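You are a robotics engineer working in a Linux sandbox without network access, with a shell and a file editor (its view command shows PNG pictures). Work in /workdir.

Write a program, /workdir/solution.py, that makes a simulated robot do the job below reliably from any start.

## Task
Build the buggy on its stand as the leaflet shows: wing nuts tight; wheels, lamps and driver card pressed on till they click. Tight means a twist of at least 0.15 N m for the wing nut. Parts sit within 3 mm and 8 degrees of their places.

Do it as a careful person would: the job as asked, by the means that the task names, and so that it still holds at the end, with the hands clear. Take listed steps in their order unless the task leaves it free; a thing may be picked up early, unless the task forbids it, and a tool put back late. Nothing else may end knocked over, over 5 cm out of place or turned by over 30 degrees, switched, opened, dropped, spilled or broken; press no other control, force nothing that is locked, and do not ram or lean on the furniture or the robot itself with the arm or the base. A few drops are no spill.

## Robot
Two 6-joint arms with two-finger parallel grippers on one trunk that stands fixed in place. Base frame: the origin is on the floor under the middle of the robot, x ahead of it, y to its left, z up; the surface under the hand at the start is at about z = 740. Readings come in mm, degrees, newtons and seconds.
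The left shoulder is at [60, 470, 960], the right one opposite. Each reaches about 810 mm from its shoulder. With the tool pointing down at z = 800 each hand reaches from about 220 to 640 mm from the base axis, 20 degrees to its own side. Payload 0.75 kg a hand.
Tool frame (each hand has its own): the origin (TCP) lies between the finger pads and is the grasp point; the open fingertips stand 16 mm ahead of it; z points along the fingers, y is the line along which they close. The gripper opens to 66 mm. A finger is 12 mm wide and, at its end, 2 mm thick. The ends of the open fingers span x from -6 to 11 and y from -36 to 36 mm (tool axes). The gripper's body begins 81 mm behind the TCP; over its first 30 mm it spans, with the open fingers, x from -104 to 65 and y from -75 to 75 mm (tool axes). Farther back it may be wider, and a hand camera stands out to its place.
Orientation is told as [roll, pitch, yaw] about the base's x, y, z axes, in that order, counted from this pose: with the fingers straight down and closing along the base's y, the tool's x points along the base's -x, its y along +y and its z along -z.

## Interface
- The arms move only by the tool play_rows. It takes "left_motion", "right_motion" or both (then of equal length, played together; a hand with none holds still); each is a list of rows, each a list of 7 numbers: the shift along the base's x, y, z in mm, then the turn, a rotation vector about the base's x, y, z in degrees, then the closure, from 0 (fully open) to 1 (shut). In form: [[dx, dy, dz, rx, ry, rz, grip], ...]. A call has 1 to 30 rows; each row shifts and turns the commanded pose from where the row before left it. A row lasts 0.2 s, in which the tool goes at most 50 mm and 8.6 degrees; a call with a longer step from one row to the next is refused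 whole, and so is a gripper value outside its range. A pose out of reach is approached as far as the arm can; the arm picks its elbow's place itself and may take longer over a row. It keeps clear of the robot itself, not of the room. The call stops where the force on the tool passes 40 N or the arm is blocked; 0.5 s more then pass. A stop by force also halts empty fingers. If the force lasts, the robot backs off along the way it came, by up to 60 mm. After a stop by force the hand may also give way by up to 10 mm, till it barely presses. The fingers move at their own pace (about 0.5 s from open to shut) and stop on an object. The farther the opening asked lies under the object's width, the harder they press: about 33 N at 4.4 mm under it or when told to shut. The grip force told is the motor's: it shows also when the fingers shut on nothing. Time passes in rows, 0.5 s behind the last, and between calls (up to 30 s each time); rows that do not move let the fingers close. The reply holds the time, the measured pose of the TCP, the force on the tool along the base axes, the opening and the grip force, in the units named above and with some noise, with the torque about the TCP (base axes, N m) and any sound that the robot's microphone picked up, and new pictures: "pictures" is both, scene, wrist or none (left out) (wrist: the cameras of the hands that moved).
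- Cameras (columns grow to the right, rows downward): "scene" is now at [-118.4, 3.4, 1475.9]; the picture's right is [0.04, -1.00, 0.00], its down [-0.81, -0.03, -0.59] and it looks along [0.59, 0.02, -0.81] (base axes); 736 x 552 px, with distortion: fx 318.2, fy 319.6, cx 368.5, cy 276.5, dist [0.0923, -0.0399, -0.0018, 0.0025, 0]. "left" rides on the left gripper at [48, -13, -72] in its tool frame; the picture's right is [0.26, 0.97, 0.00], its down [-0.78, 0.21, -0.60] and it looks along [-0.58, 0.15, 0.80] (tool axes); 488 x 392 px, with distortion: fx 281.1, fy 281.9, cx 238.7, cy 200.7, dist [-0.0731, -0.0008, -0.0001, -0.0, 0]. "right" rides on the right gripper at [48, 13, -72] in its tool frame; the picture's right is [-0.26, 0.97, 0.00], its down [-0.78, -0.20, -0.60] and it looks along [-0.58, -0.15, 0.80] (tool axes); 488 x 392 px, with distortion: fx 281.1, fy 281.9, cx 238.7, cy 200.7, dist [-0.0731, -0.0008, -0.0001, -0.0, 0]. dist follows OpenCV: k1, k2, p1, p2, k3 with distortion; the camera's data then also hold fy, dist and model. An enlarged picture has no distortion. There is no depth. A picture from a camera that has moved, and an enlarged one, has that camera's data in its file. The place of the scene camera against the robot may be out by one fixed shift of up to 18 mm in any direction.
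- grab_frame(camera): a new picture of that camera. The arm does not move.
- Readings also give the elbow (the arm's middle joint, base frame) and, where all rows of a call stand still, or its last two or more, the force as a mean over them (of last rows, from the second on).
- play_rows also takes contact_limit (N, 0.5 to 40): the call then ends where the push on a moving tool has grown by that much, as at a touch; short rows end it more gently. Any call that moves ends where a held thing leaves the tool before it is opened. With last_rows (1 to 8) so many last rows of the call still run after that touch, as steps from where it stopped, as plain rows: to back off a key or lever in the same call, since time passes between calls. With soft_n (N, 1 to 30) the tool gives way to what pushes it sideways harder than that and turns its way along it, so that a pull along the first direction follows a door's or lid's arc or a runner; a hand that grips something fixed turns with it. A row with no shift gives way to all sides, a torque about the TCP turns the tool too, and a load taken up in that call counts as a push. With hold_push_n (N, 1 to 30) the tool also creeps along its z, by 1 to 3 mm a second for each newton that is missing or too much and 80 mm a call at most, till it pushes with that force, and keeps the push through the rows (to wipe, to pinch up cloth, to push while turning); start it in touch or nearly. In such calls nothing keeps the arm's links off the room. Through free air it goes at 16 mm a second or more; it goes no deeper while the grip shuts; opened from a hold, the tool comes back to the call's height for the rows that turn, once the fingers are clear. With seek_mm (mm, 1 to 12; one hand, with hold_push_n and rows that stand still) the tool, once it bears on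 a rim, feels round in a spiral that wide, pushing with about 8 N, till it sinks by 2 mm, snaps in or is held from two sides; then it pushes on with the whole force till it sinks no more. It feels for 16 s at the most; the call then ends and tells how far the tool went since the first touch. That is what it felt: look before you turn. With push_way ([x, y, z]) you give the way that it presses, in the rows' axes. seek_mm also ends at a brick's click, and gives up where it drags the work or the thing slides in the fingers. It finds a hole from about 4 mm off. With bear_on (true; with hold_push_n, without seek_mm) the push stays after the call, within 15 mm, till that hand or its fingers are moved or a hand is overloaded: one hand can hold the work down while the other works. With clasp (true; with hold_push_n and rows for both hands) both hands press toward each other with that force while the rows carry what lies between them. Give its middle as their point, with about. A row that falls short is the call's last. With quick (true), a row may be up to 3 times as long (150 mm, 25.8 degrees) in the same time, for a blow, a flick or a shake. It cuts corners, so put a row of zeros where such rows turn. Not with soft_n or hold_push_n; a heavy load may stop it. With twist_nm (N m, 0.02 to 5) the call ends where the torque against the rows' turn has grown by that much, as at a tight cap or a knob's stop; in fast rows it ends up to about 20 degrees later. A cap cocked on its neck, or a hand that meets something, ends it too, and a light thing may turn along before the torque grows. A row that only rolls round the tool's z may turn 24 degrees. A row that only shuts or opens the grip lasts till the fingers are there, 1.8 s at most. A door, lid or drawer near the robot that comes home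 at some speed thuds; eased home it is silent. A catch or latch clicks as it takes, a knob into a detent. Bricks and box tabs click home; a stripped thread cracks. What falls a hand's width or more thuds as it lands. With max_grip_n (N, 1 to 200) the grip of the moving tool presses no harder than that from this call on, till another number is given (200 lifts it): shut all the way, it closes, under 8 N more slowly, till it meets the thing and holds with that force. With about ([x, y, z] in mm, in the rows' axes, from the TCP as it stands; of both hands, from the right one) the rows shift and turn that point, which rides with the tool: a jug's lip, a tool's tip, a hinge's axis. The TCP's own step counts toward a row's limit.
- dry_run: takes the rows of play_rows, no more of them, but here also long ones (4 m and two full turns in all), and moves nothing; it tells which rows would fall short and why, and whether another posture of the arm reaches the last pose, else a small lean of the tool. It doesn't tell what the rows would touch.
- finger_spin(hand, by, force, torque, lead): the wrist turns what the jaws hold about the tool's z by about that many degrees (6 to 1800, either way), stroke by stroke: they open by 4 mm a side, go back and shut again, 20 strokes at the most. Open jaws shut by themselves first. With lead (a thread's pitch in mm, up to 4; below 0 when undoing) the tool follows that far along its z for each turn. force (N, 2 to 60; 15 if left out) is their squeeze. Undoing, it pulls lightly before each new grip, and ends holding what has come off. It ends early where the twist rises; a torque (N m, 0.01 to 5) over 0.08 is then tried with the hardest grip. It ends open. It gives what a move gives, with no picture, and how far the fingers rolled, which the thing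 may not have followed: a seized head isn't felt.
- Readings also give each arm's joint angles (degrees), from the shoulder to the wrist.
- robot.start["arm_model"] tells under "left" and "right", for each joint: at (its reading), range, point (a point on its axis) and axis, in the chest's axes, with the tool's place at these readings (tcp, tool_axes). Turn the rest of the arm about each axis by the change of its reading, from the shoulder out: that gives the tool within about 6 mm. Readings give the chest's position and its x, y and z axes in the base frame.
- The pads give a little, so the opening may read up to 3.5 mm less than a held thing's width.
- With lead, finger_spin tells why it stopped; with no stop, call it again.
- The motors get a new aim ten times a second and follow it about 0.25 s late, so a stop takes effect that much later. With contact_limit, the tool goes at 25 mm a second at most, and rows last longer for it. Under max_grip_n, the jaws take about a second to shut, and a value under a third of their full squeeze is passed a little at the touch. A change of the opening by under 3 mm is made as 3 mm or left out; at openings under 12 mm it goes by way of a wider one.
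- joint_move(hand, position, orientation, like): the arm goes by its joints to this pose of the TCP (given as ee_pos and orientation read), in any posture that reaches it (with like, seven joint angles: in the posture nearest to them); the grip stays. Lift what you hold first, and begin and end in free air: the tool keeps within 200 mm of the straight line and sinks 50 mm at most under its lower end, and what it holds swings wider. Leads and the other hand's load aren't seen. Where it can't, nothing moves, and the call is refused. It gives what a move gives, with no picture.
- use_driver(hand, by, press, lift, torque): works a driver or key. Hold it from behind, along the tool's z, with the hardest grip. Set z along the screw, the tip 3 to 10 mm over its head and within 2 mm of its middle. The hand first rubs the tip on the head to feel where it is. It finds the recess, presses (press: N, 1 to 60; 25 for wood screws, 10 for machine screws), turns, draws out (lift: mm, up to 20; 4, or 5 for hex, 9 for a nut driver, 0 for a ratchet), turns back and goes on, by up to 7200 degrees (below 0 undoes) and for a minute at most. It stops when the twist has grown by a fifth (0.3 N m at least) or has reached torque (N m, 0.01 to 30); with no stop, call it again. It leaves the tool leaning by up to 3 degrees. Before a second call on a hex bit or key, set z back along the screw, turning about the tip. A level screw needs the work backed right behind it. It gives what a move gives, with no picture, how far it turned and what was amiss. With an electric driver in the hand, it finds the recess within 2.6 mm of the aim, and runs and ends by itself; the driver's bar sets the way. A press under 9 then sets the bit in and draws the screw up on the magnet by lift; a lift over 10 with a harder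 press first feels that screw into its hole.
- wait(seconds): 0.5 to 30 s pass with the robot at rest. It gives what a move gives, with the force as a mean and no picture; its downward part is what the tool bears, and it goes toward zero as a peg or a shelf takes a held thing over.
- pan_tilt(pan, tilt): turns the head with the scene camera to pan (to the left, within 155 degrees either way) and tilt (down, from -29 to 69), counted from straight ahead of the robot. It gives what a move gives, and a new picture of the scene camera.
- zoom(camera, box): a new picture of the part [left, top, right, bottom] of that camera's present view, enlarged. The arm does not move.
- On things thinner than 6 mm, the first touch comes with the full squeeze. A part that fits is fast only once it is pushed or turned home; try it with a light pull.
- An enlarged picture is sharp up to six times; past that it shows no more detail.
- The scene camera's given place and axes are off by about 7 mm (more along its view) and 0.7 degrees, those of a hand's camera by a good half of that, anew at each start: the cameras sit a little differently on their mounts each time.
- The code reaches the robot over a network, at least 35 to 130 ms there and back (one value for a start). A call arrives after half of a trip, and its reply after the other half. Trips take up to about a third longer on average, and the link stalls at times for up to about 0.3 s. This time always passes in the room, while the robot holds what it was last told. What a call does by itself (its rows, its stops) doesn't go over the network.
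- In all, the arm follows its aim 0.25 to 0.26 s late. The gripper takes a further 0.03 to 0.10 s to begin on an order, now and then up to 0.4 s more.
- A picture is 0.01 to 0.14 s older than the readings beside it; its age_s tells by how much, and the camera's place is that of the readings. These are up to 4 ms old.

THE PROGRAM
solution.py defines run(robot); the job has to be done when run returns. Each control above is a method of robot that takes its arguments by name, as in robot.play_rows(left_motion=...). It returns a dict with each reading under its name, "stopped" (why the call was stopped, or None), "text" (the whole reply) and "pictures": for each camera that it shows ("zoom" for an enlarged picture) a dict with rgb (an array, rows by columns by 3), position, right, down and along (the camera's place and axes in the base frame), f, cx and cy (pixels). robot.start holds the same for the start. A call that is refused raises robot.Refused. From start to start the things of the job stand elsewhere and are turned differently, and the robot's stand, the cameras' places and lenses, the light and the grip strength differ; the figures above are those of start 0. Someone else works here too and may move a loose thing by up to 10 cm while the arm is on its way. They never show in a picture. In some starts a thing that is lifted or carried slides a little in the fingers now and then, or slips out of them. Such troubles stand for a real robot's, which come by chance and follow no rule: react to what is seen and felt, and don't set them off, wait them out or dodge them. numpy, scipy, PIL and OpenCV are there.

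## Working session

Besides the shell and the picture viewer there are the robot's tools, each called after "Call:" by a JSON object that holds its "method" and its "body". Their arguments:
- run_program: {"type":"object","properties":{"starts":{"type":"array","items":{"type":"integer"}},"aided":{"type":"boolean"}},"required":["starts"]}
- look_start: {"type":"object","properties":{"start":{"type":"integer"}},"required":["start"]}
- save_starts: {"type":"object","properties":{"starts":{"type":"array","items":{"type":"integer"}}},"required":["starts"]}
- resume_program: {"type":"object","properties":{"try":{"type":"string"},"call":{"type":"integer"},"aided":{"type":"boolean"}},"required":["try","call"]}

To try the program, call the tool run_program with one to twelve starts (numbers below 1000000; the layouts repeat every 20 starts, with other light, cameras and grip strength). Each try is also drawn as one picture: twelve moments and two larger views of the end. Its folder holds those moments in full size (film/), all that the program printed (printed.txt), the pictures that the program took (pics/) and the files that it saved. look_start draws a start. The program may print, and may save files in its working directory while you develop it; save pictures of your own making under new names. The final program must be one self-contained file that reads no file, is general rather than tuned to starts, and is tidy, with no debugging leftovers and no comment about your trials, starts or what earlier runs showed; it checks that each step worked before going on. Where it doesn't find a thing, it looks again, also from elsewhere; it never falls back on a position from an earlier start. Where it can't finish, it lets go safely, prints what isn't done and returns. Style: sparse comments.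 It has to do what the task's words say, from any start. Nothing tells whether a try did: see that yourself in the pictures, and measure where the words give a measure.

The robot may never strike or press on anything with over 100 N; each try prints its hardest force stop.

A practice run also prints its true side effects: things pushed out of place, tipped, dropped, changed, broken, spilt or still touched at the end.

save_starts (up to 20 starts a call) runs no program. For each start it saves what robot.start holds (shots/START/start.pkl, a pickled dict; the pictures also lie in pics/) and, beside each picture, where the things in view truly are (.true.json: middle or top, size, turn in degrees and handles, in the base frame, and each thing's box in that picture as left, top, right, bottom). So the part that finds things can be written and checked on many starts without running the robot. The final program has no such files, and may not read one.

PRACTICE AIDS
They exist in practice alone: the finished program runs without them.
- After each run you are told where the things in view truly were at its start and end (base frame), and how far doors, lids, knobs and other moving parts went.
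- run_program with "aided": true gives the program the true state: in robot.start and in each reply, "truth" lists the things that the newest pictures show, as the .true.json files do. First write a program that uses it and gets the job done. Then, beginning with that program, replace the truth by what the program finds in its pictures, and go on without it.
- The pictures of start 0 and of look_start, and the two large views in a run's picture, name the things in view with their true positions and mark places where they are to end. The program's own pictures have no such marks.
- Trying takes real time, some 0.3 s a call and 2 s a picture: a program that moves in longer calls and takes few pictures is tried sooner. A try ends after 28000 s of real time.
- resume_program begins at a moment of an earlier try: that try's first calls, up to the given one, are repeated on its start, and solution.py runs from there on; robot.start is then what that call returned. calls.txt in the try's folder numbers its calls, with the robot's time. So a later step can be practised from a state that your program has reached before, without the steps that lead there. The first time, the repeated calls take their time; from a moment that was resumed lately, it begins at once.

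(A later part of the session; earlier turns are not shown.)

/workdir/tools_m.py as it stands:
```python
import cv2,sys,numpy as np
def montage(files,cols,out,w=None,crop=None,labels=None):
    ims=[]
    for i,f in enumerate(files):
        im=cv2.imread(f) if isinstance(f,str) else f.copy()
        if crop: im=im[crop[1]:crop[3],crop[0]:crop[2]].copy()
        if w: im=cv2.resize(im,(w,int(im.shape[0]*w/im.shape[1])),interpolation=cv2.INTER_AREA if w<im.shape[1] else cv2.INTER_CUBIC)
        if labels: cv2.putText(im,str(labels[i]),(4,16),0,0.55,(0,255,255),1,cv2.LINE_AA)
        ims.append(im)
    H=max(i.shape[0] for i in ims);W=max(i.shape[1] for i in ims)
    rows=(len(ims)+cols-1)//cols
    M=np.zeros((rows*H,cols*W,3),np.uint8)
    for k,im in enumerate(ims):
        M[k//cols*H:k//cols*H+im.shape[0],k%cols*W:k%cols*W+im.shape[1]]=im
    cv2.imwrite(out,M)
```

```bash
cd /workdir; cat src/30_vision.py; cat dev.py build.py e5.py e4.py
```

```text
# ---------------------------------------------------------------- vision

# Brightness counts for less than hue, so that shadows make weak edges.
TONE = np.array([[0.29, 0.29, 0.29], [0.71, 0.0, -0.71], [-0.41, 0.82, -0.41]])
BLACK = 14.0


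def camera_pose(pic):
    u, _, vt = np.linalg.svd(np.array([pic['right'], pic['down'], pic['along']], float).T)
    return pose(pic['position'], u @ vt)


class View:
    """A picture without distortion, and the pose T of its camera."""

    def __init__(self, pic, T=None):
        rgb = np.ascontiguousarray(pic['rgb'])
        self.h, self.w = rgb.shape[:2]
        self.f, self.c = float(pic['f']), vec(pic['cx'], pic['cy'])
        self.valid = np.ones((self.h, self.w), np.uint8)
        if pic.get('dist') is not None:
            K = np.array([[self.f, 0, self.c[0]], [0, pic.get('fy', self.f), self.c[1]], [0, 0, 1]])
            new = np.array([[self.f, 0, self.c[0]], [0, self.f, self.c[1]], [0, 0, 1]])
            maps = cv2.initUndistortRectifyMap(K, vec(*pic['dist']), None, new, (self.w, self.h), cv2.CV_32FC1)
            rgb = cv2.remap(rgb, *maps, cv2.INTER_CUBIC, borderMode=cv2.BORDER_REPLICATE)
            self.valid = cv2.remap(self.valid, *maps, cv2.INTER_NEAREST)
        self.rgb = rgb
        self.smooth = cv2.GaussianBlur(rgb.astype(np.float32), (0, 0), 0.8)
        self.T = camera_pose(pic) if T is None else T

    def project(self, P):
        Q = (np.asarray(P, float) - self.T[:3, 3]) @ self.T[:3, :3]
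        return Q[..., :2] * self.f / np.maximum(Q[..., 2:], 1e-3) + self.c, Q[..., 2]

    def rays(self, uv):
        D = np.c_[(np.atleast_2d(uv) - self.c) / self.f, np.ones(len(np.atleast_2d(uv)))]
        return D / np.linalg.norm(D, axis=1)[:, None] @ self.T[:3, :3].T

    def on_level(self, uv, z):
        D = self.rays(uv)
        return self.T[:3, 3] + D * ((z - self.T[2, 3]) / D[:, 2])[:, None]

    def inside(self, uv, margin=0):
        return ((uv >= margin) & (uv <= vec(self.w, self.h) - 1 - margin)).all(-1)

    def sample(self, uv):
        uv = np.asarray(uv, np.float32)
        return cv2.remap(self.smooth, uv[..., 0], uv[..., 1], cv2.INTER_LINEAR, borderMode=cv2.BORDER_REPLICATE)


class Edges:
    """Visible edge points of the movers in a view, and how well each fits at every sideways offset."""

    def __init__(self, view, movers, others, reach, count):
        self.view, self.n = view, 0
        eye = view.T[:3, 3]
        rows = []
        for k, (s, T) in enumerate(movers):
            to = apply(inv(T), eye) - s.a
            f1, f2 = (to * s.n1).sum(1) > 0, (to * s.n2).sum(1) > 0
            i = np.nonzero(np.where(s.smooth, f1 != f2, f1 | f2))[0]
            rows.append(np.c_[apply(T, s.a[i]), apply(T, s.b[i]), s.trust[i], s.line[i], np.full(len(i), k), i])
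        E = np.concatenate(rows)
        (ua, za), (ub, zb) = view.project(E[:, :3]), view.project(E[:, 3:6])
        keep = (za > 15) & (zb > 15) & (view.inside(ua) | view.inside(ub) | view.inside((ua + ub) / 2))
        E, along = E[keep], (ub - ua)[keep]
        length = np.linalg.norm(along, axis=1)
        share = length * np.where(E[:, 7], 0.5, 1.0)
        if share.sum() < 30:
            return
        ends = np.cumsum(share)
        gap = max(2.5, ends[-1] / (2 * count))
        at = np.arange(gap / 2, ends[-1], gap)
        i = np.searchsorted(ends, at)
        part = 1 - (ends[i] - at) / share[i]
        E, tangent = E[i], along[i] / length[i, None]
        P = E[:, :3] + (E[:, 3:6] - E[:, :3]) * part[:, None]
        uv, depth = view.project(P)
        normal = tangent[:, ::-1] * (1, -1)
        line = E[:, 7] > 0
        off = np.where(line, 3.0, 1.3)[:, None] * normal
        dist, colour, who = cast(movers + others, eye, view.rays(np.r_[uv, uv - off, uv + off]))
        n = len(P)
        tone = np.log(colour + BLACK) @ TONE.T
        expect = tone[2 * n:] - tone[n:2 * n]
        strength = np.linalg.norm(expect, axis=1)
        own = (who[n:2 * n] == E[:, 8]) | (who[2 * n:] == E[:, 8])
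        shiny = np.array([s.shiny for s, _ in movers])[E[:, 8].astype(int)]
        keep = view.inside(uv, 3) & own & (dist[:n] > np.linalg.norm(P - eye, axis=1) - 0.4)
        keep &= np.where(line, (strength < 0.05) & (depth < 2.2 * view.f), (strength > 0.1) | shiny)
        keep[keep] = view.valid[uv[keep, 1].astype(int), uv[keep, 0].astype(int)] > 0
        self.n = int(keep.sum())
        if not self.n:
            return
        self.P, self.uv, self.normal, self.line = P[keep], uv[keep], normal[keep], line[keep]
        self.owner, self.edge, self.part = E[keep, 8].astype(int), E[keep, 9].astype(int), part[keep]
        self.reach = reach
        self.shiny = shiny[keep]
        strength[keep] = np.where(self.shiny, np.where(who[n:2 * n] == who[2 * n:], 0.4, 0.55)[keep], strength[keep])
        self.weight = E[keep, 6] * np.where(self.line, 0.8, np.minimum(1, strength[keep] / 0.55) ** 2)
        self.rate(tangent[keep], expect[keep], strength[keep], depth[keep])

    def rate(self, tangent, expect, strength, depth):
        steps = np.arange(-self.reach - 4, self.reach + 5)
        grid = self.uv[:, None] + steps[:, None] * self.normal[:, None]
        rgb = sum(self.view.sample(grid + t * tangent[:, None]) for t in (-1.5, 0, 1.5)) / 3 + BLACK
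        way = expect / np.maximum(strength, 1e-6)[:, None]
        log = np.log(rgb)
        jump = (log[:, 6:-2] - log[:, 2:-6]) @ TONE.T
        good = np.einsum('nsc,nc->ns', jump, way)
        size = np.linalg.norm(jump, axis=2) + 1e-6
        score = np.minimum(1, np.maximum(good, 0) / np.clip(0.45 * strength, 0.1, 0.5)[:, None]) * (good / size) ** 2
        mix = (way @ TONE)[:, None] / (rgb[:, 6:-2] + rgb[:, 2:-6])
        d = rgb[:, 2:] - rgb[:, :-2]
        left, mid, right = [(d[:, 2 + j:d.shape[1] - 4 + j] * mix).sum(2) for j in range(3)]
        if self.shiny.any():
            # Bare metal may look bright or dark.
            score[self.shiny] = np.minimum(1, size[self.shiny] / 0.4)
            slope = np.linalg.norm((d / (rgb[:, 2:] + rgb[:, :-2]) ** 0.5)[self.shiny] @ TONE.T, axis=2)
            left[self.shiny], mid[self.shiny], right[self.shiny] = [slope[:, 2 + j:slope.shape[1] - 4 + j] for j in range(3)]
        if self.line.any():
            grey = log[self.line] @ vec(0.45, 0.4, 0.15)
            m = grey.shape[1]
            wide = (self.view.f / depth[self.line] > 3)[:, None]
            rise = np.where(wide, grey[:, 4:-4] - np.maximum(grey[:, :-8], grey[:, 8:]),
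                            grey[:, 4:-4] - np.maximum(grey[:, 2:-6], grey[:, 6:-2]))
            score[self.line] = np.clip((rise - 0.008) / 0.04, 0, 1)
            left[self.line], mid[self.line], right[self.line] = [grey[:, 3 + j:m - 5 + j] for j in range(3)]
        peak = (mid >= left) & (mid > right) & self.view.inside(grid[:, 4:-4], 1)
        self.score = np.where(peak, score, 0).astype(np.float32)
        self.offset = steps[4:-4] + np.clip(0.5 * (right - left) / np.maximum(2 * mid - left - right, 1e-9), -0.5, 0.5)

    def slopes(self):
        """Sideways picture motion of each point, in pixels for a shift along the world's axes."""
        v = self.view
        Q = (self.P - v.T[:3, 3]) @ v.T[:3, :3]
        return np.c_[self.normal, -(self.normal * Q[:, :2]).sum(1) / Q[:, 2]] * (v.f / Q[:, 2:]) @ v.T[:3, :3].T

    def jacobian(self, about):
        g = self.slopes()
        return np.c_[g, np.cross(self.P - about, g) * RAD]


def search(score, weight, J, start, rng):
    """The best of many guesses z (in prior deviations) for edges that move by J (z - start)."""
    reach = score.shape[1] // 2
    rows = np.arange(len(J))[:, None] * (2 * reach + 3)
    scale = np.sqrt((J ** 2).sum(1) @ weight / weight.sum())
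    best, size = start[None], np.eye(6)
    _, sv, vt = np.linalg.svd(J * np.sqrt(weight / weight.sum())[:, None], full_matrices=False)
    for blur, guesses in ((max(scale / 4, 1.5), 1500), (max(scale / 8, 1.2), 900), (max(scale / 16, 1.0), 900), (1.0, 600)):
        k = np.exp(-0.5 * (np.arange(-reach, reach + 1)[:, None] - np.arange(-reach, reach + 1)) ** 2 / blur ** 2)
        soft = np.minimum(score @ k.astype(np.float32), 1)
        soft = np.pad((soft - soft.mean(1, keepdims=True)) * weight[:, None].astype(np.float32), ((0, 0), (1, 1))).ravel()
        for _ in range(2):
            z = np.r_[best, best[rng.integers(len(best), size=guesses)] + rng.normal(size=(guesses, 6)) @ size]
            at = np.clip(np.rint(J @ (z - start).T), -reach - 1, reach + 1).astype(int) + reach + 1
            value = soft[rows + at].sum(0) / weight.sum() - 0.004 * (z ** 2).sum(1)
            best = z[np.argsort(-value)[:12]]
            size = np.minimum(0.7, 0.8 * blur / np.maximum(sv, 1e-9))[:, None] * vt
    return best[0]


class Fit:
    def __init__(self, M, quality=0.0, points=0, cov=None):
        self.M, self.quality, self.points, self.cov = M, quality, points, cov


def track(views, movers, others, about, prior, count=500, wide=True, z=np.zeros(6)):
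    """The motion M of the movers that best lays their edges on the views; prior is a covariance root."""
    rng = np.random.default_rng(0)
    fit = Fit(np.eye(4), cov=prior @ prior.T)
    for stage in range(0 if wide else 1, 3):
        d = prior @ z
        M = motion(d, about)
        moved = [(s, M @ T) for s, T in movers]
        reach = 6
        if stage == 0:
            eye = views[0].T[:3, 3]
            far = max(40.0, min(norm(apply(T, s.centre) - eye) for s, T in movers))
            arm = min(max(norm(apply(T, s.centre) - about) + s.radius for s, T in movers), far)
            sway = np.abs(prior[:3]).max() + np.abs(prior[3:]).max() * RAD * arm
            reach = int(np.clip(3 * sway * max(v.f for v in views) / far, 8, 90))
        found = [e for e in (Edges(v, moved, others, reach, count) for v in views) if e.n]
        if sum(e.n for e in found) < 12:
            return fit
        J = np.concatenate([e.jacobian(about + d[:3]) for e in found]) @ prior
        score, offset, weight = [np.concatenate([getattr(e, k) for e in found]) for k in ('score', 'offset', 'weight')]
        start = z.copy()
        if stage == 0:
            z = search(score, weight, J, start, rng)
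        rows = np.arange(len(J))
        for width in ((3.0, 2.0, 1.5), (2.5, 1.5, 1.0, 1.0), (1.2, 0.9, 0.8))[stage]:
            miss = offset - (J @ (z - start))[:, None]
            pull = score * np.exp(-0.5 * (miss / width) ** 2)
            pick = pull.argmax(1)
            w = pull[rows, pick] * weight
            # Errors of neighbouring points are alike, so many points count as few.
            w = w * min(1.0, 60 / max(w.sum(), 1e-6)) / 0.6 ** 2
            H = J.T @ (J * w[:, None]) + np.eye(6)
            z = z + np.linalg.solve(H, J.T @ (w * miss[rows, pick]) - z)
        met = (score * np.exp(-0.5 * (miss / 1.5) ** 2)).max(1)
        fit = Fit(motion(prior @ z, about), float(met @ weight / weight.sum()), float(weight.sum()),
                  prior @ np.linalg.inv(H) @ prior.T)
    return fit
import os,pickle,time,json,atexit
import numpy as np,cv2
CFG=json.load(open('/workdir/cfg.json'))
UPTO=CFG.get('upto',99)
G=None; N=0; T=0; T0=time.time(); MOVES=[]; SN=0; LIVE=False
def fmt(a):
    if isinstance(a,(float,np.floating)): return '%.2f'%a
    if isinstance(a,np.ndarray): return '['+' '.join('%.1f'%x for x in a.ravel())+']'
    return str(a)
def note(*a):
    line='%d %.0fs '%(N,T)+' '.join(map(fmt,a))
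    if LIVE: open('log.txt','a').write(line+'\n')
    else: print(line)
def count(r):
    global N,T
    N+=1
    if r and 'time' in r:
        T=r['time']
        if r.get('stopped'): note('STOP',r['stopped'][:200])
        s=[v for k,v in r.items() if 'sound' in k or 'hear' in k or 'micro' in k]
        if s: note('SOUND',s)
        for k in r:
            if k not in KEYS: KEYS.add(k); note('key',k,str(r[k])[:80]) if len(KEYS)>26 else 0
KEYS=set()
def move(arm,before,piece,free,opt):
    pickle.dump(dict(n=N,side=arm.side,before=before,aims=np.array(piece),after=arm.q,free=free,opt=opt,lead=arm.play.lead(arm.q),band=arm.play.band.copy(),held=bool(arm.part),F=arm.force,M=arm.moment),open('moves.pkl','ab'))
def snap(v,movers,others,tag):
    if not LIVE or not CFG.get('snap',1): return
    os.makedirs('dbg',exist_ok=True)
    pickle.dump(dict(T=v.T,movers=[(name(s),T) for s,T in movers],others=[(name(s),T) for s,T in others],f=v.f,c=v.c,png=cv2.imencode('.jpg',v.rgb[...,::-1],[1,97])[1]),open('dbg/%04d_%s.pkl'%(N,tag),'wb'))
def name(s):
    for k,o in G.items():
        if o is s: return k
        if getattr(o,'shape',None) is s and hasattr(o,'pinches'): return k+'.shape'
    for k in (1,-1):
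        if G['FINGERS'][k] is s: return 'FINGERS[%d]'%k
class P(pickle.Pickler):
    def persistent_id(s,o):
        if o is s.robot: return 'robot'
        if isinstance(o,type) or type(o).__name__ in('Kind','Shape'):
            for k,v in G.items():
                if v is o and (not isinstance(o,type) or o.__module__==G['Cell'].__module__): return k
class U(pickle.Unpickler):
    def persistent_load(s,k): return s.robot if k=='robot' else G[k]
def checkpoint(cell,tag):
    r,cell.reply=cell.reply,None
    with open('ck_%d.pkl'%N,'wb') as f:
        p=P(f); p.robot=cell.robot; p.dump((cell,N))
    cell.reply=r
    note('CHECKPOINT',tag,'real %.0f'%(time.time()-T0))
def load(path,robot,g):
    global G; G=g
    u=U(open(path,'rb')); u.robot=robot
    cell,n=u.load()
    fresh=g['make_seats']()
    for s,f in zip(cell.seats,fresh):
        for k,v in f.__dict__.items():
            if k!='part': setattr(s,k,v)
    return cell,n
def resume(robot,g):
    global G,N,LIVE,T,T0; G=g; LIVE=True; N=0; T0=time.time()
    if robot.start['time']<0.01: return None
    cell,N=load('/workdir/runs/'+CFG['resume'],robot,g); cell.reply=robot.start
    if 'left_ee_pos' in robot.start:
        for a in cell.arms: a.hear(robot.start)
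    return cell
import glob,sys,json,re
final='final' in sys.argv
cfg={}
for a in sys.argv[1:]:
    if '=' in a:
        k,v=a.split('=',1); cfg[k]=int(v) if v.lstrip('-').isdigit() else v
json.dump(cfg,open('/workdir/cfg.json','w'))
src='\n\n'.join(open(f).read() for f in sorted(glob.glob('/workdir/src/*.py')))
if final:
    src=''.join(l for l in src.splitlines(True) if not l.rstrip().endswith('#dev'))
    assert 'dev.' not in src
else:
    src="import sys; sys.path.insert(0,'/workdir'); import dev\n"+src
    if 'exp' in cfg: src+='\n'+open('/workdir/'+cfg['exp']).read()
open('/workdir/solution.py','w').write(src); compile(src,'solution.py','exec'); print('built',cfg,len(src.splitlines()))
def run(robot):
    cell=dev.resume(robot,globals()); arm,f=cell.arm,cell.f; way=-Z
    def tell(): dev.note('TEXT',[l for l in cell.reply['text'].split('\n') if not l.startswith(('left_','right','chest','head','time'))],'M',arm.moment,'gap',(inverse(1,arm.aim)[0]-arm.q-arm.play.lead(arm.q)))
    for attempt in range(6):
        slant=arm.slant(f.goal[:3,3],way)
        lift=[shifted(arm.tool,-way*5)] if f.height<3 else []
        arm.glide(*lift,f.at(0,-slant*8),f.at(0,-slant*4.5),pace=5); f.measure()
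        for _ in range(3):
            if f.height>2.2: arm.creep(arm.onward(-slant*max(1.4,f.height-4)-f.offsets.mean(0),slant)); f.state('creep')
        arm.creep(arm.onward(-f.offsets.mean(0),slant)+way*3); f.measure(); tell()
        if norm(f.offsets[0,:2])<0.6 and attempt>1: break
    dev.checkpoint(cell,'on stud')
    for k in range(5):
        c=arm.read[:3,:3]@arm.tool[:3,:3].T
        p=apply(arm.read@inv(arm.tool),arm.load[:3,3]); ax=c@Z
        arm.send([motion(np.r_[-ax*0.1*(i+1),-ax*8*(i+1)],p+(arm.aim-arm.read)[:3,3])@arm.aim for i in range(4)],free=False); tell(); f.measure()
    dev.checkpoint(cell,'turned')
    part=arm.part; part.T=arm.load; arm.grip(36); arm.part=None; arm.glide(shifted(arm.tool,Z*22))
    view=arm.look(); fit=track([view],[(NUT.shape,part.T)],cell.things(part)+arm.body(),part.T[:3,3],spread(1,3),300); part.T=fit.M@part.T
    dev.note('nut',(inv(cell.chassis)@part.T)[:3,3],fit.quality); dev.snap(view,[(NUT.shape,part.T)],cell.things(part)+arm.body(),'placed')
    dev.checkpoint(cell,'released')
Seat.fuss=lambda s,arm,T: 300*(1+T[...,2,2])
def run(robot):
    cell=dev.resume(robot,globals())
    seat=cell.seats[7]; seat.drop=10.6
    part=min(cell.loose(NUT),key=lambda p:p.T[0,3])
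    for _ in range(4):
        arm=pick(cell,part,seat)
        leg=make_plan(cell,part,seat,arm)
        dev.note('plan',leg.last,leg.cost,'lean',angle(leg.leave.T[:3,2],-Z),leg.width)
        if leg.last: break
        set_down(cell,arm,leg)
    cell.leg=leg; cell.arm=arm
    f=Fitting(cell,arm,seat,shifted(leg.to,-Z*10.6))
    f.come(); cell.f=f
    dev.checkpoint(cell,'nut over')
```

View /workdir/start0/pics/000_scene.png

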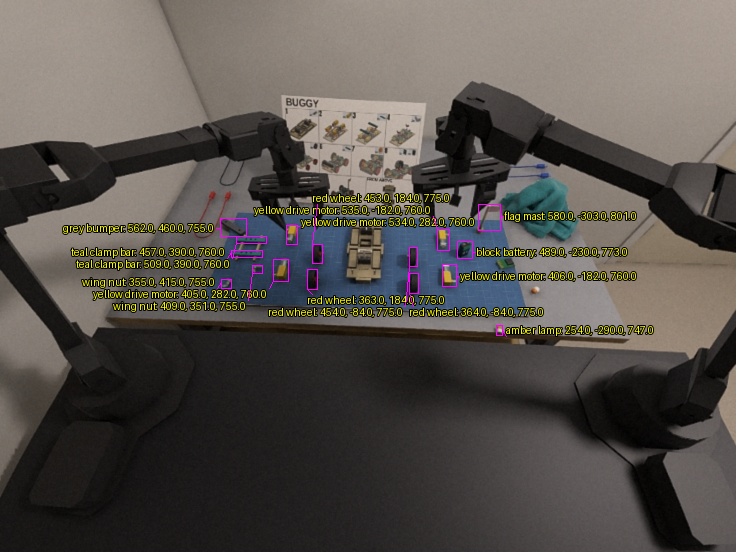

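```bash
cd /workdir; cat src/50_find.py; tail -40 runs/024_start12/log.txt | cut -c1-260; cat crop.py show.py lib.py | head -90
```

```text
# ---------------------------------------------------------------- finding things

def tones(rgb):
    return np.log(np.asarray(rgb, np.float32) + np.float32(BLACK)) @ TONE.T.astype(np.float32)


def mosaic(pics):
    """One view from enlarged pictures that the same camera took without moving."""
    f = max(p['f'] for p in pics)
    spans = [(f / p['f'], vec(p['cx'], p['cy']), vec(*p['rgb'].shape[1::-1])) for p in pics]
    centre = np.max([c * k for k, c, _ in spans], 0)
    size = tuple(int(n) for n in centre + np.max([(wh - c) * k for k, c, wh in spans], 0))
    rgb, valid = np.zeros(size[::-1] + (3,), np.uint8), np.zeros(size[::-1], np.uint8)
    for p, (k, c, _) in zip(pics, spans):
        A = np.c_[np.eye(2) * k, centre - c * k]
        here = cv2.warpAffine(np.ones(p['rgb'].shape[:2], np.uint8), A, size, flags=cv2.INTER_NEAREST) > 0
        rgb[here] = cv2.warpAffine(np.ascontiguousarray(p['rgb']), A, size, borderMode=cv2.BORDER_REPLICATE)[here]
        valid[here] = 1
    view = View(dict(pics[0], rgb=rgb, f=f, cx=centre[0], cy=centre[1]))
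    view.valid = valid
    return view


def mat_pose(view):
    """The board's pose in the frame of the view, from the largest blue patch; None if there is no such patch."""
    tone = tones(view.smooth)
    blue = (tone[..., 1] < -0.2) & (np.abs(tone[..., 2]) < 0.25 * -tone[..., 1])
    blue = cv2.morphologyEx(blue.astype(np.uint8), cv2.MORPH_OPEN, np.ones((3, 3), np.uint8))
    outlines = cv2.findContours(blue, cv2.RETR_EXTERNAL, cv2.CHAIN_APPROX_SIMPLE)[0]
    if not outlines:
        return None
    P = view.on_level(max(outlines, key=cv2.contourArea)[:, 0].astype(float), MAT_HEIGHT)
    centre, size, yaw = cv2.minAreaRect(P[:, :2].astype(np.float32))
    if np.abs(np.sort(size) / (2 * MAT) - 1).max() > 0.15:
        return None
    return pose((*centre, MAT_HEIGHT), rot(Z * ((yaw + (90 if size[0] > size[1] else 0) + 90) % 180 - 90)))


def heights(things, xy, sign=1):
    """The level of the things' top (or, with sign -1, underside) at these places."""
    eye = vec(*xy.mean(0), sign * 1e6)
    rays = np.c_[xy, np.zeros(len(xy))] - eye
    rays /= np.linalg.norm(rays, axis=1)[:, None]
    return eye[2] + rays[:, 2] * cast(things, eye, rays)[0]


def lying(kind, rest, at, yaw):
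    return pose(at, about_z(yaw)) @ kind.rests[rest]


def settle(kind, T, things):
    """The pose in which a part let go near T comes to lie on the things, and whether it lies on one level."""
    centre = apply(T, kind.shape.solids[0].centre)
    rest = max(kind.rests, key=lambda R: R[2, :3] @ T[2, :3])
    up = T[:3, :3] @ rest[2, :3]
    T = motion(np.r_[0, 0, 0, unit(np.cross(up, Z)) * angle(up, Z)], centre) @ T
    T = shifted(T, -Z * apply(T, kind.shape.points)[:, 2].min())
    if kind is MAST and T[2, 2] > 0.9:
        return T, True
    t = np.arange(-kind.shape.radius, kind.shape.radius, 1.5)
    xy = np.stack(np.meshgrid(t, t), -1).reshape(-1, 2) + apply(T, kind.shape.centre)[:2]
    under = heights([(kind.shape, T)], xy, -1)
    xy, under = xy[under < 1e3], under[under < 1e3]
    floor = np.maximum(heights(things, xy), TABLE_Z)
    rise, arms = floor - under, xy - centre[:2]
    low = floor[under < 1.5]
    if np.ptp(low) < 0.5 and rise.max() < low.max() + 0.1:
        return shifted(T, Z * low.max()), True
    best = linprog([1, 0, 0], -np.c_[np.ones(len(xy)), arms], -rise, bounds=[(None, None), (-0.3, 0.3), (-0.3, 0.3)]).x
    return motion(np.r_[0, 0, best[0], best[2] / RAD, -best[1] / RAD, 0], centre * (1, 1, 0)) @ T, False


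def leeway(kind, level, shift, turn):
    """How a part at rest may differ from its pose."""
    tip = 2.0 if kind in (NUT, CARD, MAST) else 0.15
    return spread((shift, shift, 0.1), (tip, tip, turn)) if level else spread((shift, shift, 1.0), (2.5, 2.5, turn))


class Finder:
    """Tells parts in a view by their colours, against the things that are already known."""

    def __init__(self, view, known):
        self.view, self.known, self.maps = view, list(known), {}
        scale = view.f / norm(view.T[:3, 3] - view.on_level(vec(view.w, view.h) / 2, 0)[0])
        self.step = step = max(1, int(scale / 0.62))
        self.scale = scale / step
        self.tone = tones(view.smooth[::step, ::step])
        self.uv = np.stack(np.meshgrid(np.arange(0, view.w, step), np.arange(0, view.h, step)), -1).astype(float)
        size = self.tone.shape[:2]
        self.rays = view.rays(self.uv.reshape(-1, 2))
        self.depth, colour, who = cast(self.known, view.T[:3, 3], self.rays)
        colour[who < 0] = TABLE
        expect = tones(colour).reshape(*size, 3)
        seen = (view.valid[::step, ::step] > 0) & (who >= 0).reshape(size)
        self.floor = view.on_level(self.uv.reshape(-1, 2), 0).reshape(*size, 3)
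        flats = [seen & (np.abs(colour - c).sum(1) < 1).reshape(size) for c in (BLUE, TABLE)]
        off, rim = self.tone - expect, (np.abs(self.floor[..., :2]) < MAT + 45).all(-1)
        casts = [np.median(off[m & rim], 0) for m in flats if (m & rim).sum() > 200] or [np.zeros(3)]
        self.tone -= casts[-1]
        expect[flats[0]] += casts[0] - casts[-1]
        off = self.tone - expect
        plain = ((flats[0] | flats[1]) & (np.abs(off) < (0.4, 0.1, 0.07)).all(-1)).astype(np.float32)
        self.tone[..., 0] -= cv2.blur(off[..., 0] * plain, (61, 61)) / (cv2.blur(plain, (61, 61)) + 0.02)
        self.usual = np.zeros(size, np.float32)
        for shift in ((0, 0), (1, 0), (-1, 0), (0, 1), (0, -1)):
            off = self.tone - np.roll(expect, shift, (0, 1))
            shade = np.clip(-off[..., 0], 0, None)
            width = np.where(flats[0] | flats[1], 1.0, 2.0)
            misfit = (off[..., 1] ** 2 / (0.07 + 0.1 * shade) ** 2 + off[..., 2] ** 2 / 0.05 ** 2) / width ** 2
            light = 12 / width ** 2 * np.exp(-0.5 * (off[..., 0] / 0.07 / width) ** 2) + 0.4 * np.exp(-(shade / 0.8) ** 2) * (shade > 0)
            self.usual = np.maximum(self.usual, light * np.exp(-0.5 * misfit))
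        self.usual[~seen] = 1.0

    def likeness(self, colour):
        """For each pixel, the chance that it shows this colour and not what is known to be there."""
        key = tuple(colour)
        if key not in self.maps:
            want = tones(colour * 0.85)
            width = vec(0.38, 0.1, 0.06) + vec(0, 0.2, 0.14) * norm(want[1:])
            self.maps[key] = np.exp((self.tone - want) ** 2 @ (-0.5 / width ** 2).astype(np.float32))
        return self.maps[key] / (self.maps[key] + self.usual + 0.04)

    def stencil(self, kind, T):
        """Points on the seen side of a part, with their colours, and points just outside its outline."""
        eye, centre, r = self.view.T[:3, 3], apply(T, kind.shape.centre), kind.shape.radius + 5
        ahead = unit(centre - eye)
        u = unit(np.cross(ahead, self.view.T[:3, 0]))
        gap = max(1.2, r / 22)
        t = np.arange(-r, r, gap)
        plane = (centre + t[:, None, None] * u + t[:, None] * np.cross(ahead, u)).reshape(-1, 3)
        rays = (plane - eye) / np.linalg.norm(plane - eye, axis=1)[:, None]
        dist, colour, who = cast([(kind.shape, T)], eye, rays, shade=0)
        away = cv2.distanceTransform((who < 0).reshape(len(t), -1).astype(np.uint8), cv2.DIST_L2, 3).ravel() * gap
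        inner, outer = np.nonzero((who == 0) & (colour.max(1) > 30))[0], np.nonzero((away > 2) & (away < 2.3 + 1.3 * gap))[0]
        inner, outer = [i[np.linspace(0, len(i) - 1, min(n, len(i))).astype(int)] for i, n in ((inner, 80), (outer, 50))]
        return eye + rays[inner] * dist[inner, None], colour[inner], plane[outer]

    def layers(self, kind):
        colours = np.unique([s.colour for s in kind.shape.solids if s.colour.max() > 30], axis=0)
        stack = np.array([self.likeness(c) for c in colours])
        blend = np.minimum(1, stack.sum(0))
        return colours, np.concatenate([0.88 * stack + 0.12 * blend, [1 - blend]])

    def match(self, layers, inner, colour, outer):
        """How well stencils, given as points in the world, lie on the picture: 1 at best."""
        colours, stack = layers
        which = np.r_[np.abs(colour[:, None] - colours).sum(2).argmin(1), np.full(outer.shape[-2], len(colours))]
        uv = np.rint(self.view.project(np.concatenate([inner, outer], -2))[0] / self.step).astype(int)
        value = stack[which, np.clip(uv[..., 1], 0, stack.shape[1] - 1), np.clip(uv[..., 0], 0, stack.shape[2] - 1)]
        members = which[:, None] == np.arange(len(stack))
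        counts = members.sum(0)
        means = value @ members / np.maximum(counts, 1)
        return np.exp(np.log(0.05 + means[..., :-1]) @ counts[:-1] / len(colour)) * (0.25 + 0.75 * means[..., -1] ** 2)

    def spots(self, kind, layers, count, near, radius):
        """Pixels where the body of such a part may be."""
        reach = (np.abs(self.floor[..., :2]) < MAT + (130, 150)).all(-1) & (self.floor[..., 0] > -MAT[0] - 55)
        reach &= (self.floor[..., 0] < MAT[0] + 35) | (np.abs(self.floor[..., 1]) > 270)
        if near is not None:
            reach &= np.linalg.norm(self.floor[..., :2] - near[:2], axis=-1) < radius + kind.shape.radius
        r = int(kind.shape.radius * self.scale)
        colours, stack = layers
        share = (self.stencil(kind, kind.rests[-1])[1][:, None] == colours).all(2).mean(0)
        tint = np.exp(sum(w * np.log(cv2.blur(layer, (r | 1,) * 2) + 0.01) for w, layer in zip(share, stack)))
        tint = cv2.GaussianBlur((tint * cv2.blur(stack[-1], (4 * r | 1,) * 2) ** 3).astype(np.float32), (0, 0), r / 4) * reach
        size = np.sort(kind.shape.his[0] - kind.shape.los[0])[1] * self.scale
        body, found = cv2.blur(1 - stack[-1], (int(0.6 * size) | 1,) * 2), []
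        body[(self.uv / self.step % max(1, round(size / 7))).any(-1)] = 0
        for _ in range(count + 7):
            away = np.linalg.norm(self.uv - self.uv.reshape(-1, 2)[tint.argmax()], axis=-1) / self.step
            here = (away < r + 2) & (body > 0.3) & reach
            found.append(self.uv[here][np.argsort(-body[here])[:150]])
            tint[away < r + 2] = 0
        return np.concatenate(found)

    def guesses(self, kind, layers, uv):
        """The likeliest poses for a part of this kind, best first."""
        found, eye = [], self.view.T[:3, 3]
        for rest, R in enumerate(kind.rests):
            height = apply(R, kind.shape.solids[0].centre)[2]
            floor = np.maximum(heights(self.known[:1], self.view.on_level(uv, height)[:, :2]), TABLE_Z).clip(max=0)
            at = self.view.on_level(uv, height + floor) - Z * height
            if kind is MAST and R[2, 2] > 0.9:
                at = MAST_HOLDER[None]
            bearing = np.arctan2(at[:, 1] - eye[1], at[:, 0] - eye[0])
            middle = np.argsort(bearing)[len(at) // 2]
            spins = Rotation.from_rotvec(np.outer(bearing[middle] - bearing, Z)).as_matrix()
            upright = [S for S in kind.twins if R[2, :3] @ S[:3, :3] @ R[2, :3] > 0.99]
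            for yaw in np.arange(0, 360 / len(upright), 15 if kind.shape.radius < 40 else 7.5):
                inner, colour, outer = self.stencil(kind, lying(kind, rest, at[middle], yaw))
                value = self.match(layers, (inner - at[middle]) @ spins + at[:, None], colour,
                                   (outer - at[middle]) @ spins + at[:, None])
                for _ in range(5):
                    i = value.argmax()
                    found.append((value[i], rest, at[i], yaw + (bearing[i] - bearing[middle]) / RAD))
                    value[np.linalg.norm(at - at[i], axis=1) < 14] = 0
        found.sort(key=lambda g: -g[0])
        return [(v, lying(kind, rest, at, yaw)) for v, rest, at, yaw in found if v > max(0.15, 0.4 * found[0][0])]

    def judge(self, kind, layers, T):
        """How sure it is that a part lies near T, and the pose that fits best."""
        eye = self.view.T[:3, 3]
        steps = np.linspace(-1, 1, 17)
        for size in (0.3, 0.3, 0.12):
            S, level = settle(kind, T, self.known)
            old, new = apply(T, kind.shape.centre), apply(S, kind.shape.centre)
            centre = old + (old - eye) * (new[2] - old[2]) / (old[2] - eye[2])
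            T = shifted(S, centre - new)
            inner, colour, outer = self.stencil(kind, T)
            best, reach = np.zeros(3), size * (kind.shape.radius + 5)
            for way in [vec(*a[:2] * reach, 0) for a in T[:3, :3].T if abs(a[2]) < 0.8] + [Z * 10]:
                moves = best + np.outer(steps, way)
                spins = Rotation.from_rotvec(np.outer(-moves[:, 2] * RAD, Z)).as_matrix()
                at = centre + moves[:, None] * (1, 1, 0)
                value = self.match(layers, (inner - centre) @ spins + at, colour, (outer - centre) @ spins + at)
                best = moves[(value - 0.01 * steps ** 2).argmax()]
            T = motion(vec(*best[:2], 0, 0, 0, best[2]), centre) @ T
        T, level = settle(kind, T, self.known)
        fit = track([self.view], [(kind.shape, T)], self.known, apply(T, kind.shape.centre), leeway(kind, level, 1.5, 5), 120)
        T = fit.M @ T
        return math.sqrt(self.match(layers, *self.stencil(kind, T)) * (0.2 + 0.8 * fit.quality)), T

    def take(self, kind, T):
        """Counts a found part among the known things."""
        self.known.append((kind.shape, T))
        covered = cast([(kind.shape, T)], self.view.T[:3, 3], self.rays)[2].reshape(self.usual.shape) == 0
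        self.usual[cv2.dilate(covered.astype(np.uint8), np.ones((3, 3), np.uint8)) > 0] = 8

    def find(self, kind, count, near=None, radius=150.0):
        """The poses of up to `count` parts of this kind, the surest first."""
        layers = self.layers(kind)
        uv = self.spots(kind, layers, count, near, radius)
        guesses = self.guesses(kind, layers, uv) if len(uv) else []
        judged, apart = [], max(14.0, 0.7 * kind.shape.radius)
        while guesses and len(judged) < count + 3:
            spot = apply(guesses[0][1], kind.shape.centre)
            here = [norm(apply(T, kind.shape.centre) - spot) < apart for _, T in guesses]
            rivals = []
            for (value, T), same in zip(guesses, here):
                if same and value > 0.65 * guesses[0][0] and len(rivals) < 6 and all(kind.turn(T, U) > 20 for U in rivals):
                    rivals.append(T)
            judged.append(max((self.judge(kind, layers, T) for T in rivals), key=lambda j: j[0]))
            guesses = [g for g, same in zip(guesses, here) if not same]
        found = []
        self.last = getattr(self, 'last', [])
        for sure, T in sorted(judged, key=lambda j: -j[0]):
            if len(found) < count and sure > 0.45 and all(norm(apply(T, kind.shape.centre) - apply(U, kind.shape.centre)) > apart for U in found):
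                self.take(kind, T)
                found.append(T)
                self.last.append((kind.name, sure))
            elif sure > 0.42: self.last.append(('_', sure))
        return found
227 293s look left [-0.1 -0.1 -0.0 -0.0 -0.0 -0.0] [0.3 0.3 0.2 0.1 0.1 0.1] 0.69 146.88 0
227 293s load [0.1 -0.1 -0.1 0.3 0.7 -0.1] 0.76 108.38
227 293s chassis [0.3 0.0 0.1 0.1 -0.1 0.2] 0.59 127.95
227 293s    seen aside [-3.4 0.1 0.0] h [3.9] turn [-0.5 0.8 -0.0] F [-7.0 9.0 2.1]
228 294s    creep aside [-3.1 -0.7 0.0] h [1.2] turn [-0.4 0.9 -0.2] F [-8.9 10.5 1.2]
230 295s look left [0.0 -0.0 -0.1 -0.0 -0.0 -0.0] [0.3 0.3 0.2 0.1 0.1 0.1] 0.66 151.99 0
230 295s load [0.3 -0.0 -0.4 -0.0 0.3 -0.2] 0.74 108.97
230 295s chassis [0.3 0.1 0.0 0.1 -0.0 0.3] 0.57 132.32
230 295s    seen aside [0.0 -0.1 0.0] h [-2.4] turn [-0.3 1.1 0.0] F [-9.8 10.6 1.7]
230 295s TEXT ["left joints allow a turn about the tool's z of: [230.0, -120.0]"] M [0.0 0.0 0.2] gap [-0.4 0.8 -0.5 0.0 0.0 -0.4]
230 295s CHECKPOINT on stud real 45
231 296s TEXT ["left joints allow a turn about the tool's z of: [190.0, -150.0]"] M [0.1 0.1 0.1] gap [-0.2 0.7 -0.3 -0.4 -0.3 -0.4]
232 296s look left [-0.2 -0.6 -0.2 0.1 -0.1 -0.1] [0.4 0.4 0.4 0.1 0.1 0.1] 0.67 165.42 0
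232 296s load [-0.3 0.1 0.3 0.0 -0.7 0.2] 0.71 108.44
232 296s chassis [0.2 0.2 0.2 0.0 -0.0 -0.2] 0.53 138.73
232 296s    seen aside [0.4 -0.2 0.0] h [-3.0] turn [-0.3 1.9 -0.0] F [-6.5 6.3 1.8]
233 298s TEXT ["left joints allow a turn about the tool's z of: [160.0, -180.0]"] M [0.1 0.1 0.2] gap [-0.1 0.8 -0.5 -0.6 0.1 -0.5]
234 298s look left [0.3 0.1 0.1 -0.1 0.0 -0.1] [0.4 0.4 0.4 0.1 0.1 0.1] 0.66 190.30 0
234 298s load [-0.4 0.0 0.7 0.1 -1.0 -0.1] 0.86 108.38
234 298s chassis [0.1 -0.4 0.0 -0.0 -0.0 0.2] 0.62 204.86
234 298s    seen aside [0.5 -0.8 0.0] h [-3.9] turn [-1.1 2.7 -0.0] F [-2.0 0.8 2.8]
235 300s TEXT ["left joints allow a turn about the tool's z of: [130.0, -210.0]"] M [-0.1 0.1 0.2] gap [-0.1 0.6 -0.2 -0.5 -0.2 -0.5]
236 300s look left [0.4 0.1 -0.2 0.0 0.3 0.0] [0.4 0.4 0.4 0.1 0.1 0.1] 0.60 182.32 0
236 300s load [0.0 -0.0 -0.2 -0.3 0.0 -0.3] 0.73 109.97
236 300s chassis [0.2 -0.4 -0.0 0.0 0.0 0.3] 0.61 237.88
236 300s    seen aside [0.5 -0.3 0.0] h [-4.6] turn [0.4 3.8 0.0] F [-9.6 10.3 1.0]
237 301s TEXT ["left joints allow a turn about the tool's z of: [100.0, -240.0]"] M [0.0 0.1 0.2] gap [-0.1 0.3 0.2 -0.7 -0.5 -0.5]
238 301s look left [-0.6 0.9 -0.4 -0.2 -0.1 0.1] [0.4 0.4 0.4 0.1 0.1 0.1] 0.63 188.18 0
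238 301s load [0.2 -0.0 -0.3 -1.7 1.9 -0.1] 0.73 102.97
238 301s chassis [-0.0 -0.3 0.3 0.1 0.0 0.3] 0.63 223.45
238 301s    seen aside [-0.1 -0.3 0.0] h [-5.8] turn [2.3 1.6 0.0] F [-2.5 1.8 3.7]
239 303s TEXT ["left joints allow a turn about the tool's z of: [70.0, -280.0]"] M [-0.1 -0.1 0.2] gap [0.0 -0.0 0.6 -0.7 -1.0 -0.2]
240 303s look left [-0.4 -0.0 0.0 -0.0 -0.0 -0.0] [0.4 0.4 0.4 0.1 0.1 0.1] 0.68 206.26 0
240 303s load [-0.1 0.1 0.2 -1.7 0.2 -0.6] 0.67 105.32
240 303s chassis [-0.0 -0.2 -0.1 -0.1 -0.1 0.3] 0.66 237.44
240 303s    seen aside [-0.1 0.1 0.0] h [-7.0] turn [1.6 0.4 0.0] F [2.9 -5.0 5.5]
240 303s CHECKPOINT turned real 73
243 305s look left [-0.0 0.3 0.1 -0.1 -0.0 0.1] [0.3 0.3 0.3 0.1 0.1 0.1] 0.72 255.56 0
243 305s nut [-55.1 0.0 33.0] 0.63
243 305s CHECKPOINT released real 77
# crop.py RUN first last tags half(px) zoom cols : crops round the first mover, raw | overlay
from lib import *
d=glob.glob('/workdir/runs/'+sys.argv[1]+'*')[0]; a,b=int(sys.argv[2]),int(sys.argv[3]); tag=sys.argv[4]; h=int(sys.argv[5]); k=float(sys.argv[6])
fs=[f for f in sorted(glob.glob(d+'/dbg/*.pkl')) if a<=int(os.path.basename(f)[:4])<=b and any(t in os.path.basename(f) for t in tag.split(','))]
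ims=[];L=[]
for f in fs:
    v,m,o=loadsnap(f); c=v.project(apply(m[0][1],m[0][0].centre))[0]*k
    for im in ([cv2.resize(v.rgb[...,::-1],None,fx=k,fy=k,interpolation=cv2.INTER_CUBIC)] if 'one' not in sys.argv else [])+([overlay(v,m,o,scale=k,count=1500)] if 'raw' not in sys.argv else []):
        ims.append(cv2.getRectSubPix(im,(int(2*h*k),)*2,tuple(map(float,c)))); L.append(os.path.basename(f)[:-4])
montage(ims,int(sys.argv[7]),'/workdir/tmp/a.png',labels=L); print(len(ims),v.w,v.f)
# show.py RUNDIR first last [tagfilter] [cols] [width] [raw]
from lib import *
d=glob.glob('/workdir/runs/'+sys.argv[1]+'*')[0]; a,b=int(sys.argv[2]),int(sys.argv[3]); tag=sys.argv[4] if len(sys.argv)>4 else ''
fs=[f for f in sorted(glob.glob(d+'/dbg/*.pkl')) if a<=int(os.path.basename(f)[:4])<=b and any(t in os.path.basename(f) for t in tag.split(','))]
w=int(sys.argv[6]) if len(sys.argv)>6 else 488; ims=[]
for f in fs:
    v,m,o=loadsnap(f); ims.append(overlay(v,m if 'raw' not in sys.argv else m[:1],o,scale=w/v.w,count=700) if 'raw' not in sys.argv else cv2.resize(v.rgb[...,::-1],None,fx=w/v.w,fy=w/v.w,interpolation=cv2.INTER_CUBIC))
montage(ims,int(sys.argv[5]) if len(sys.argv)>5 else 4,'/workdir/tmp/a.png',labels=[os.path.basename(f)[:-4] for f in fs]); print(len(ims))
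import glob,os,sys
sys.path.insert(0,'/workdir')
import dev
for _f in sorted(glob.glob('/workdir/src/*.py')):
    exec(compile(open(_f).read(),_f,'exec'))
import pickle
from tools_m import montage
np.set_printoptions(precision=2,suppress=True,linewidth=170)
def overlay(v,movers,others=(),scale=1,count=1500):
    im=cv2.resize(v.rgb[...,::-1],None,fx=scale,fy=scale,interpolation=cv2.INTER_CUBIC)
    e=Edges(v,list(movers),list(others),4,count)
    if e.n:
        met=(e.score*np.exp(-.5*(e.offset/1.5)**2)).max(1)
        for p,m in zip(e.uv,met):
            cv2.circle(im,tuple(int(round(((x+.5)*scale-.5)*16)) for x in p),12,(0,255,0) if m>.4 else (0,0,255),-1,cv2.LINE_AA,4)
    return im
def render(v,things):
    uv=np.stack(np.meshgrid(np.arange(v.w),np.arange(v.h)),-1).reshape(-1,2).astype(float)
    return cast(things,v.T[:3,3],v.rays(uv))[1].reshape(v.h,v.w,3).astype(np.uint8)[...,::-1].copy()
def ortho(v,x0,x1,y0,y1,z,s):
    xs=np.arange(x1,x0,-1/s);ys=np.arange(y1,y0,-1/s)
    P=np.stack(np.broadcast_arrays(xs[:,None],ys[None,:],z),-1).astype(float)
    uv=v.project(P)[0].astype(np.float32)
    return cv2.remap(v.rgb[...,::-1],uv[...,0],uv[...,1],cv2.INTER_CUBIC)
def lastrun(s=None):
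    return sorted(glob.glob('/workdir/runs/*_start%s'%('*' if s is None else s)))[-1]
def loadpic(f):
    import json
    d=json.load(open(f[:-4]+'.json')); d['rgb']=cv2.imread(f)[...,::-1].copy(); return d

def loadsnap(f):
    d=pickle.load(open(f,'rb'))
    v=View(dict(rgb=cv2.imdecode(d['png'],1)[...,::-1],f=d['f'],cx=d['c'][0],cy=d['c'][1]),d['T'])
    return v,[(eval(n),T) for n,T in d['movers']],[(eval(n),T) for n,T in d['others']]
def moves(run):
    out=[]
    with open(glob.glob('/workdir/runs/'+run+'*')[0]+'/moves.pkl','rb') as f:
        while True:
            try: m=pickle.load(f)
            except EOFError: return out
            m['qa']=inverse(m['side'],m['aims'])[0]; J=forward(m['side'],m['after'])[1]
            m['tau']=-(J[:3].T@m['F']/RAD/1000+J[3:].T@m['M']); m['gap']=m['qa'][-1]-m['after']; out.append(m)
def scatter(series,w=460,h=300,title=''):
    im=np.full((h,w,3),255,np.uint8); from plot import COL
    xs=np.concatenate([s[0] for s in series]);ys=np.concatenate([s[1] for s in series])
    x0,x1,y0,y1=*np.percentile(xs,(.3,99.7)),*np.percentile(ys,(.3,99.7))
    def ticks(a,b):
        st=10**np.floor(np.log10((b-a)/2+1e-9)); st*=5 if (b-a)/st>14 else 2 if (b-a)/st>7 else 1
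        return np.arange(np.ceil(a/st)*st,b,st)
    fx=lambda x:35+(x-x0)/(x1-x0+1e-9)*(w-45); fy=lambda y:h-18-(y-y0)/(y1-y0+1e-9)*(h-28)
    for y in ticks(y0,y1): cv2.line(im,(30,int(fy(y))),(w,int(fy(y))),(225,225,225)); cv2.putText(im,'%g'%round(y,3),(0,int(fy(y))+3),0,.33,(0,0,0))
    for x in ticks(x0,x1): cv2.line(im,(int(fx(x)),0),(int(fx(x)),h-14),(225,225,225)); cv2.putText(im,'%g'%round(x,3),(int(fx(x))-8,h-3),0,.33,(0,0,0))
    for k,(x,y) in enumerate(series):
        for a,b in zip(x,y): cv2.circle(im,(int(fx(a)*16),int(fy(b)*16)),24,COL[k%6],-1,cv2.LINE_AA,4)
    cv2.putText(im,title,(40,14),0,.5,(0,0,0)); return im
def ck(path):
    return dev.load('/workdir/runs/'+path,None,globals())[0]
```

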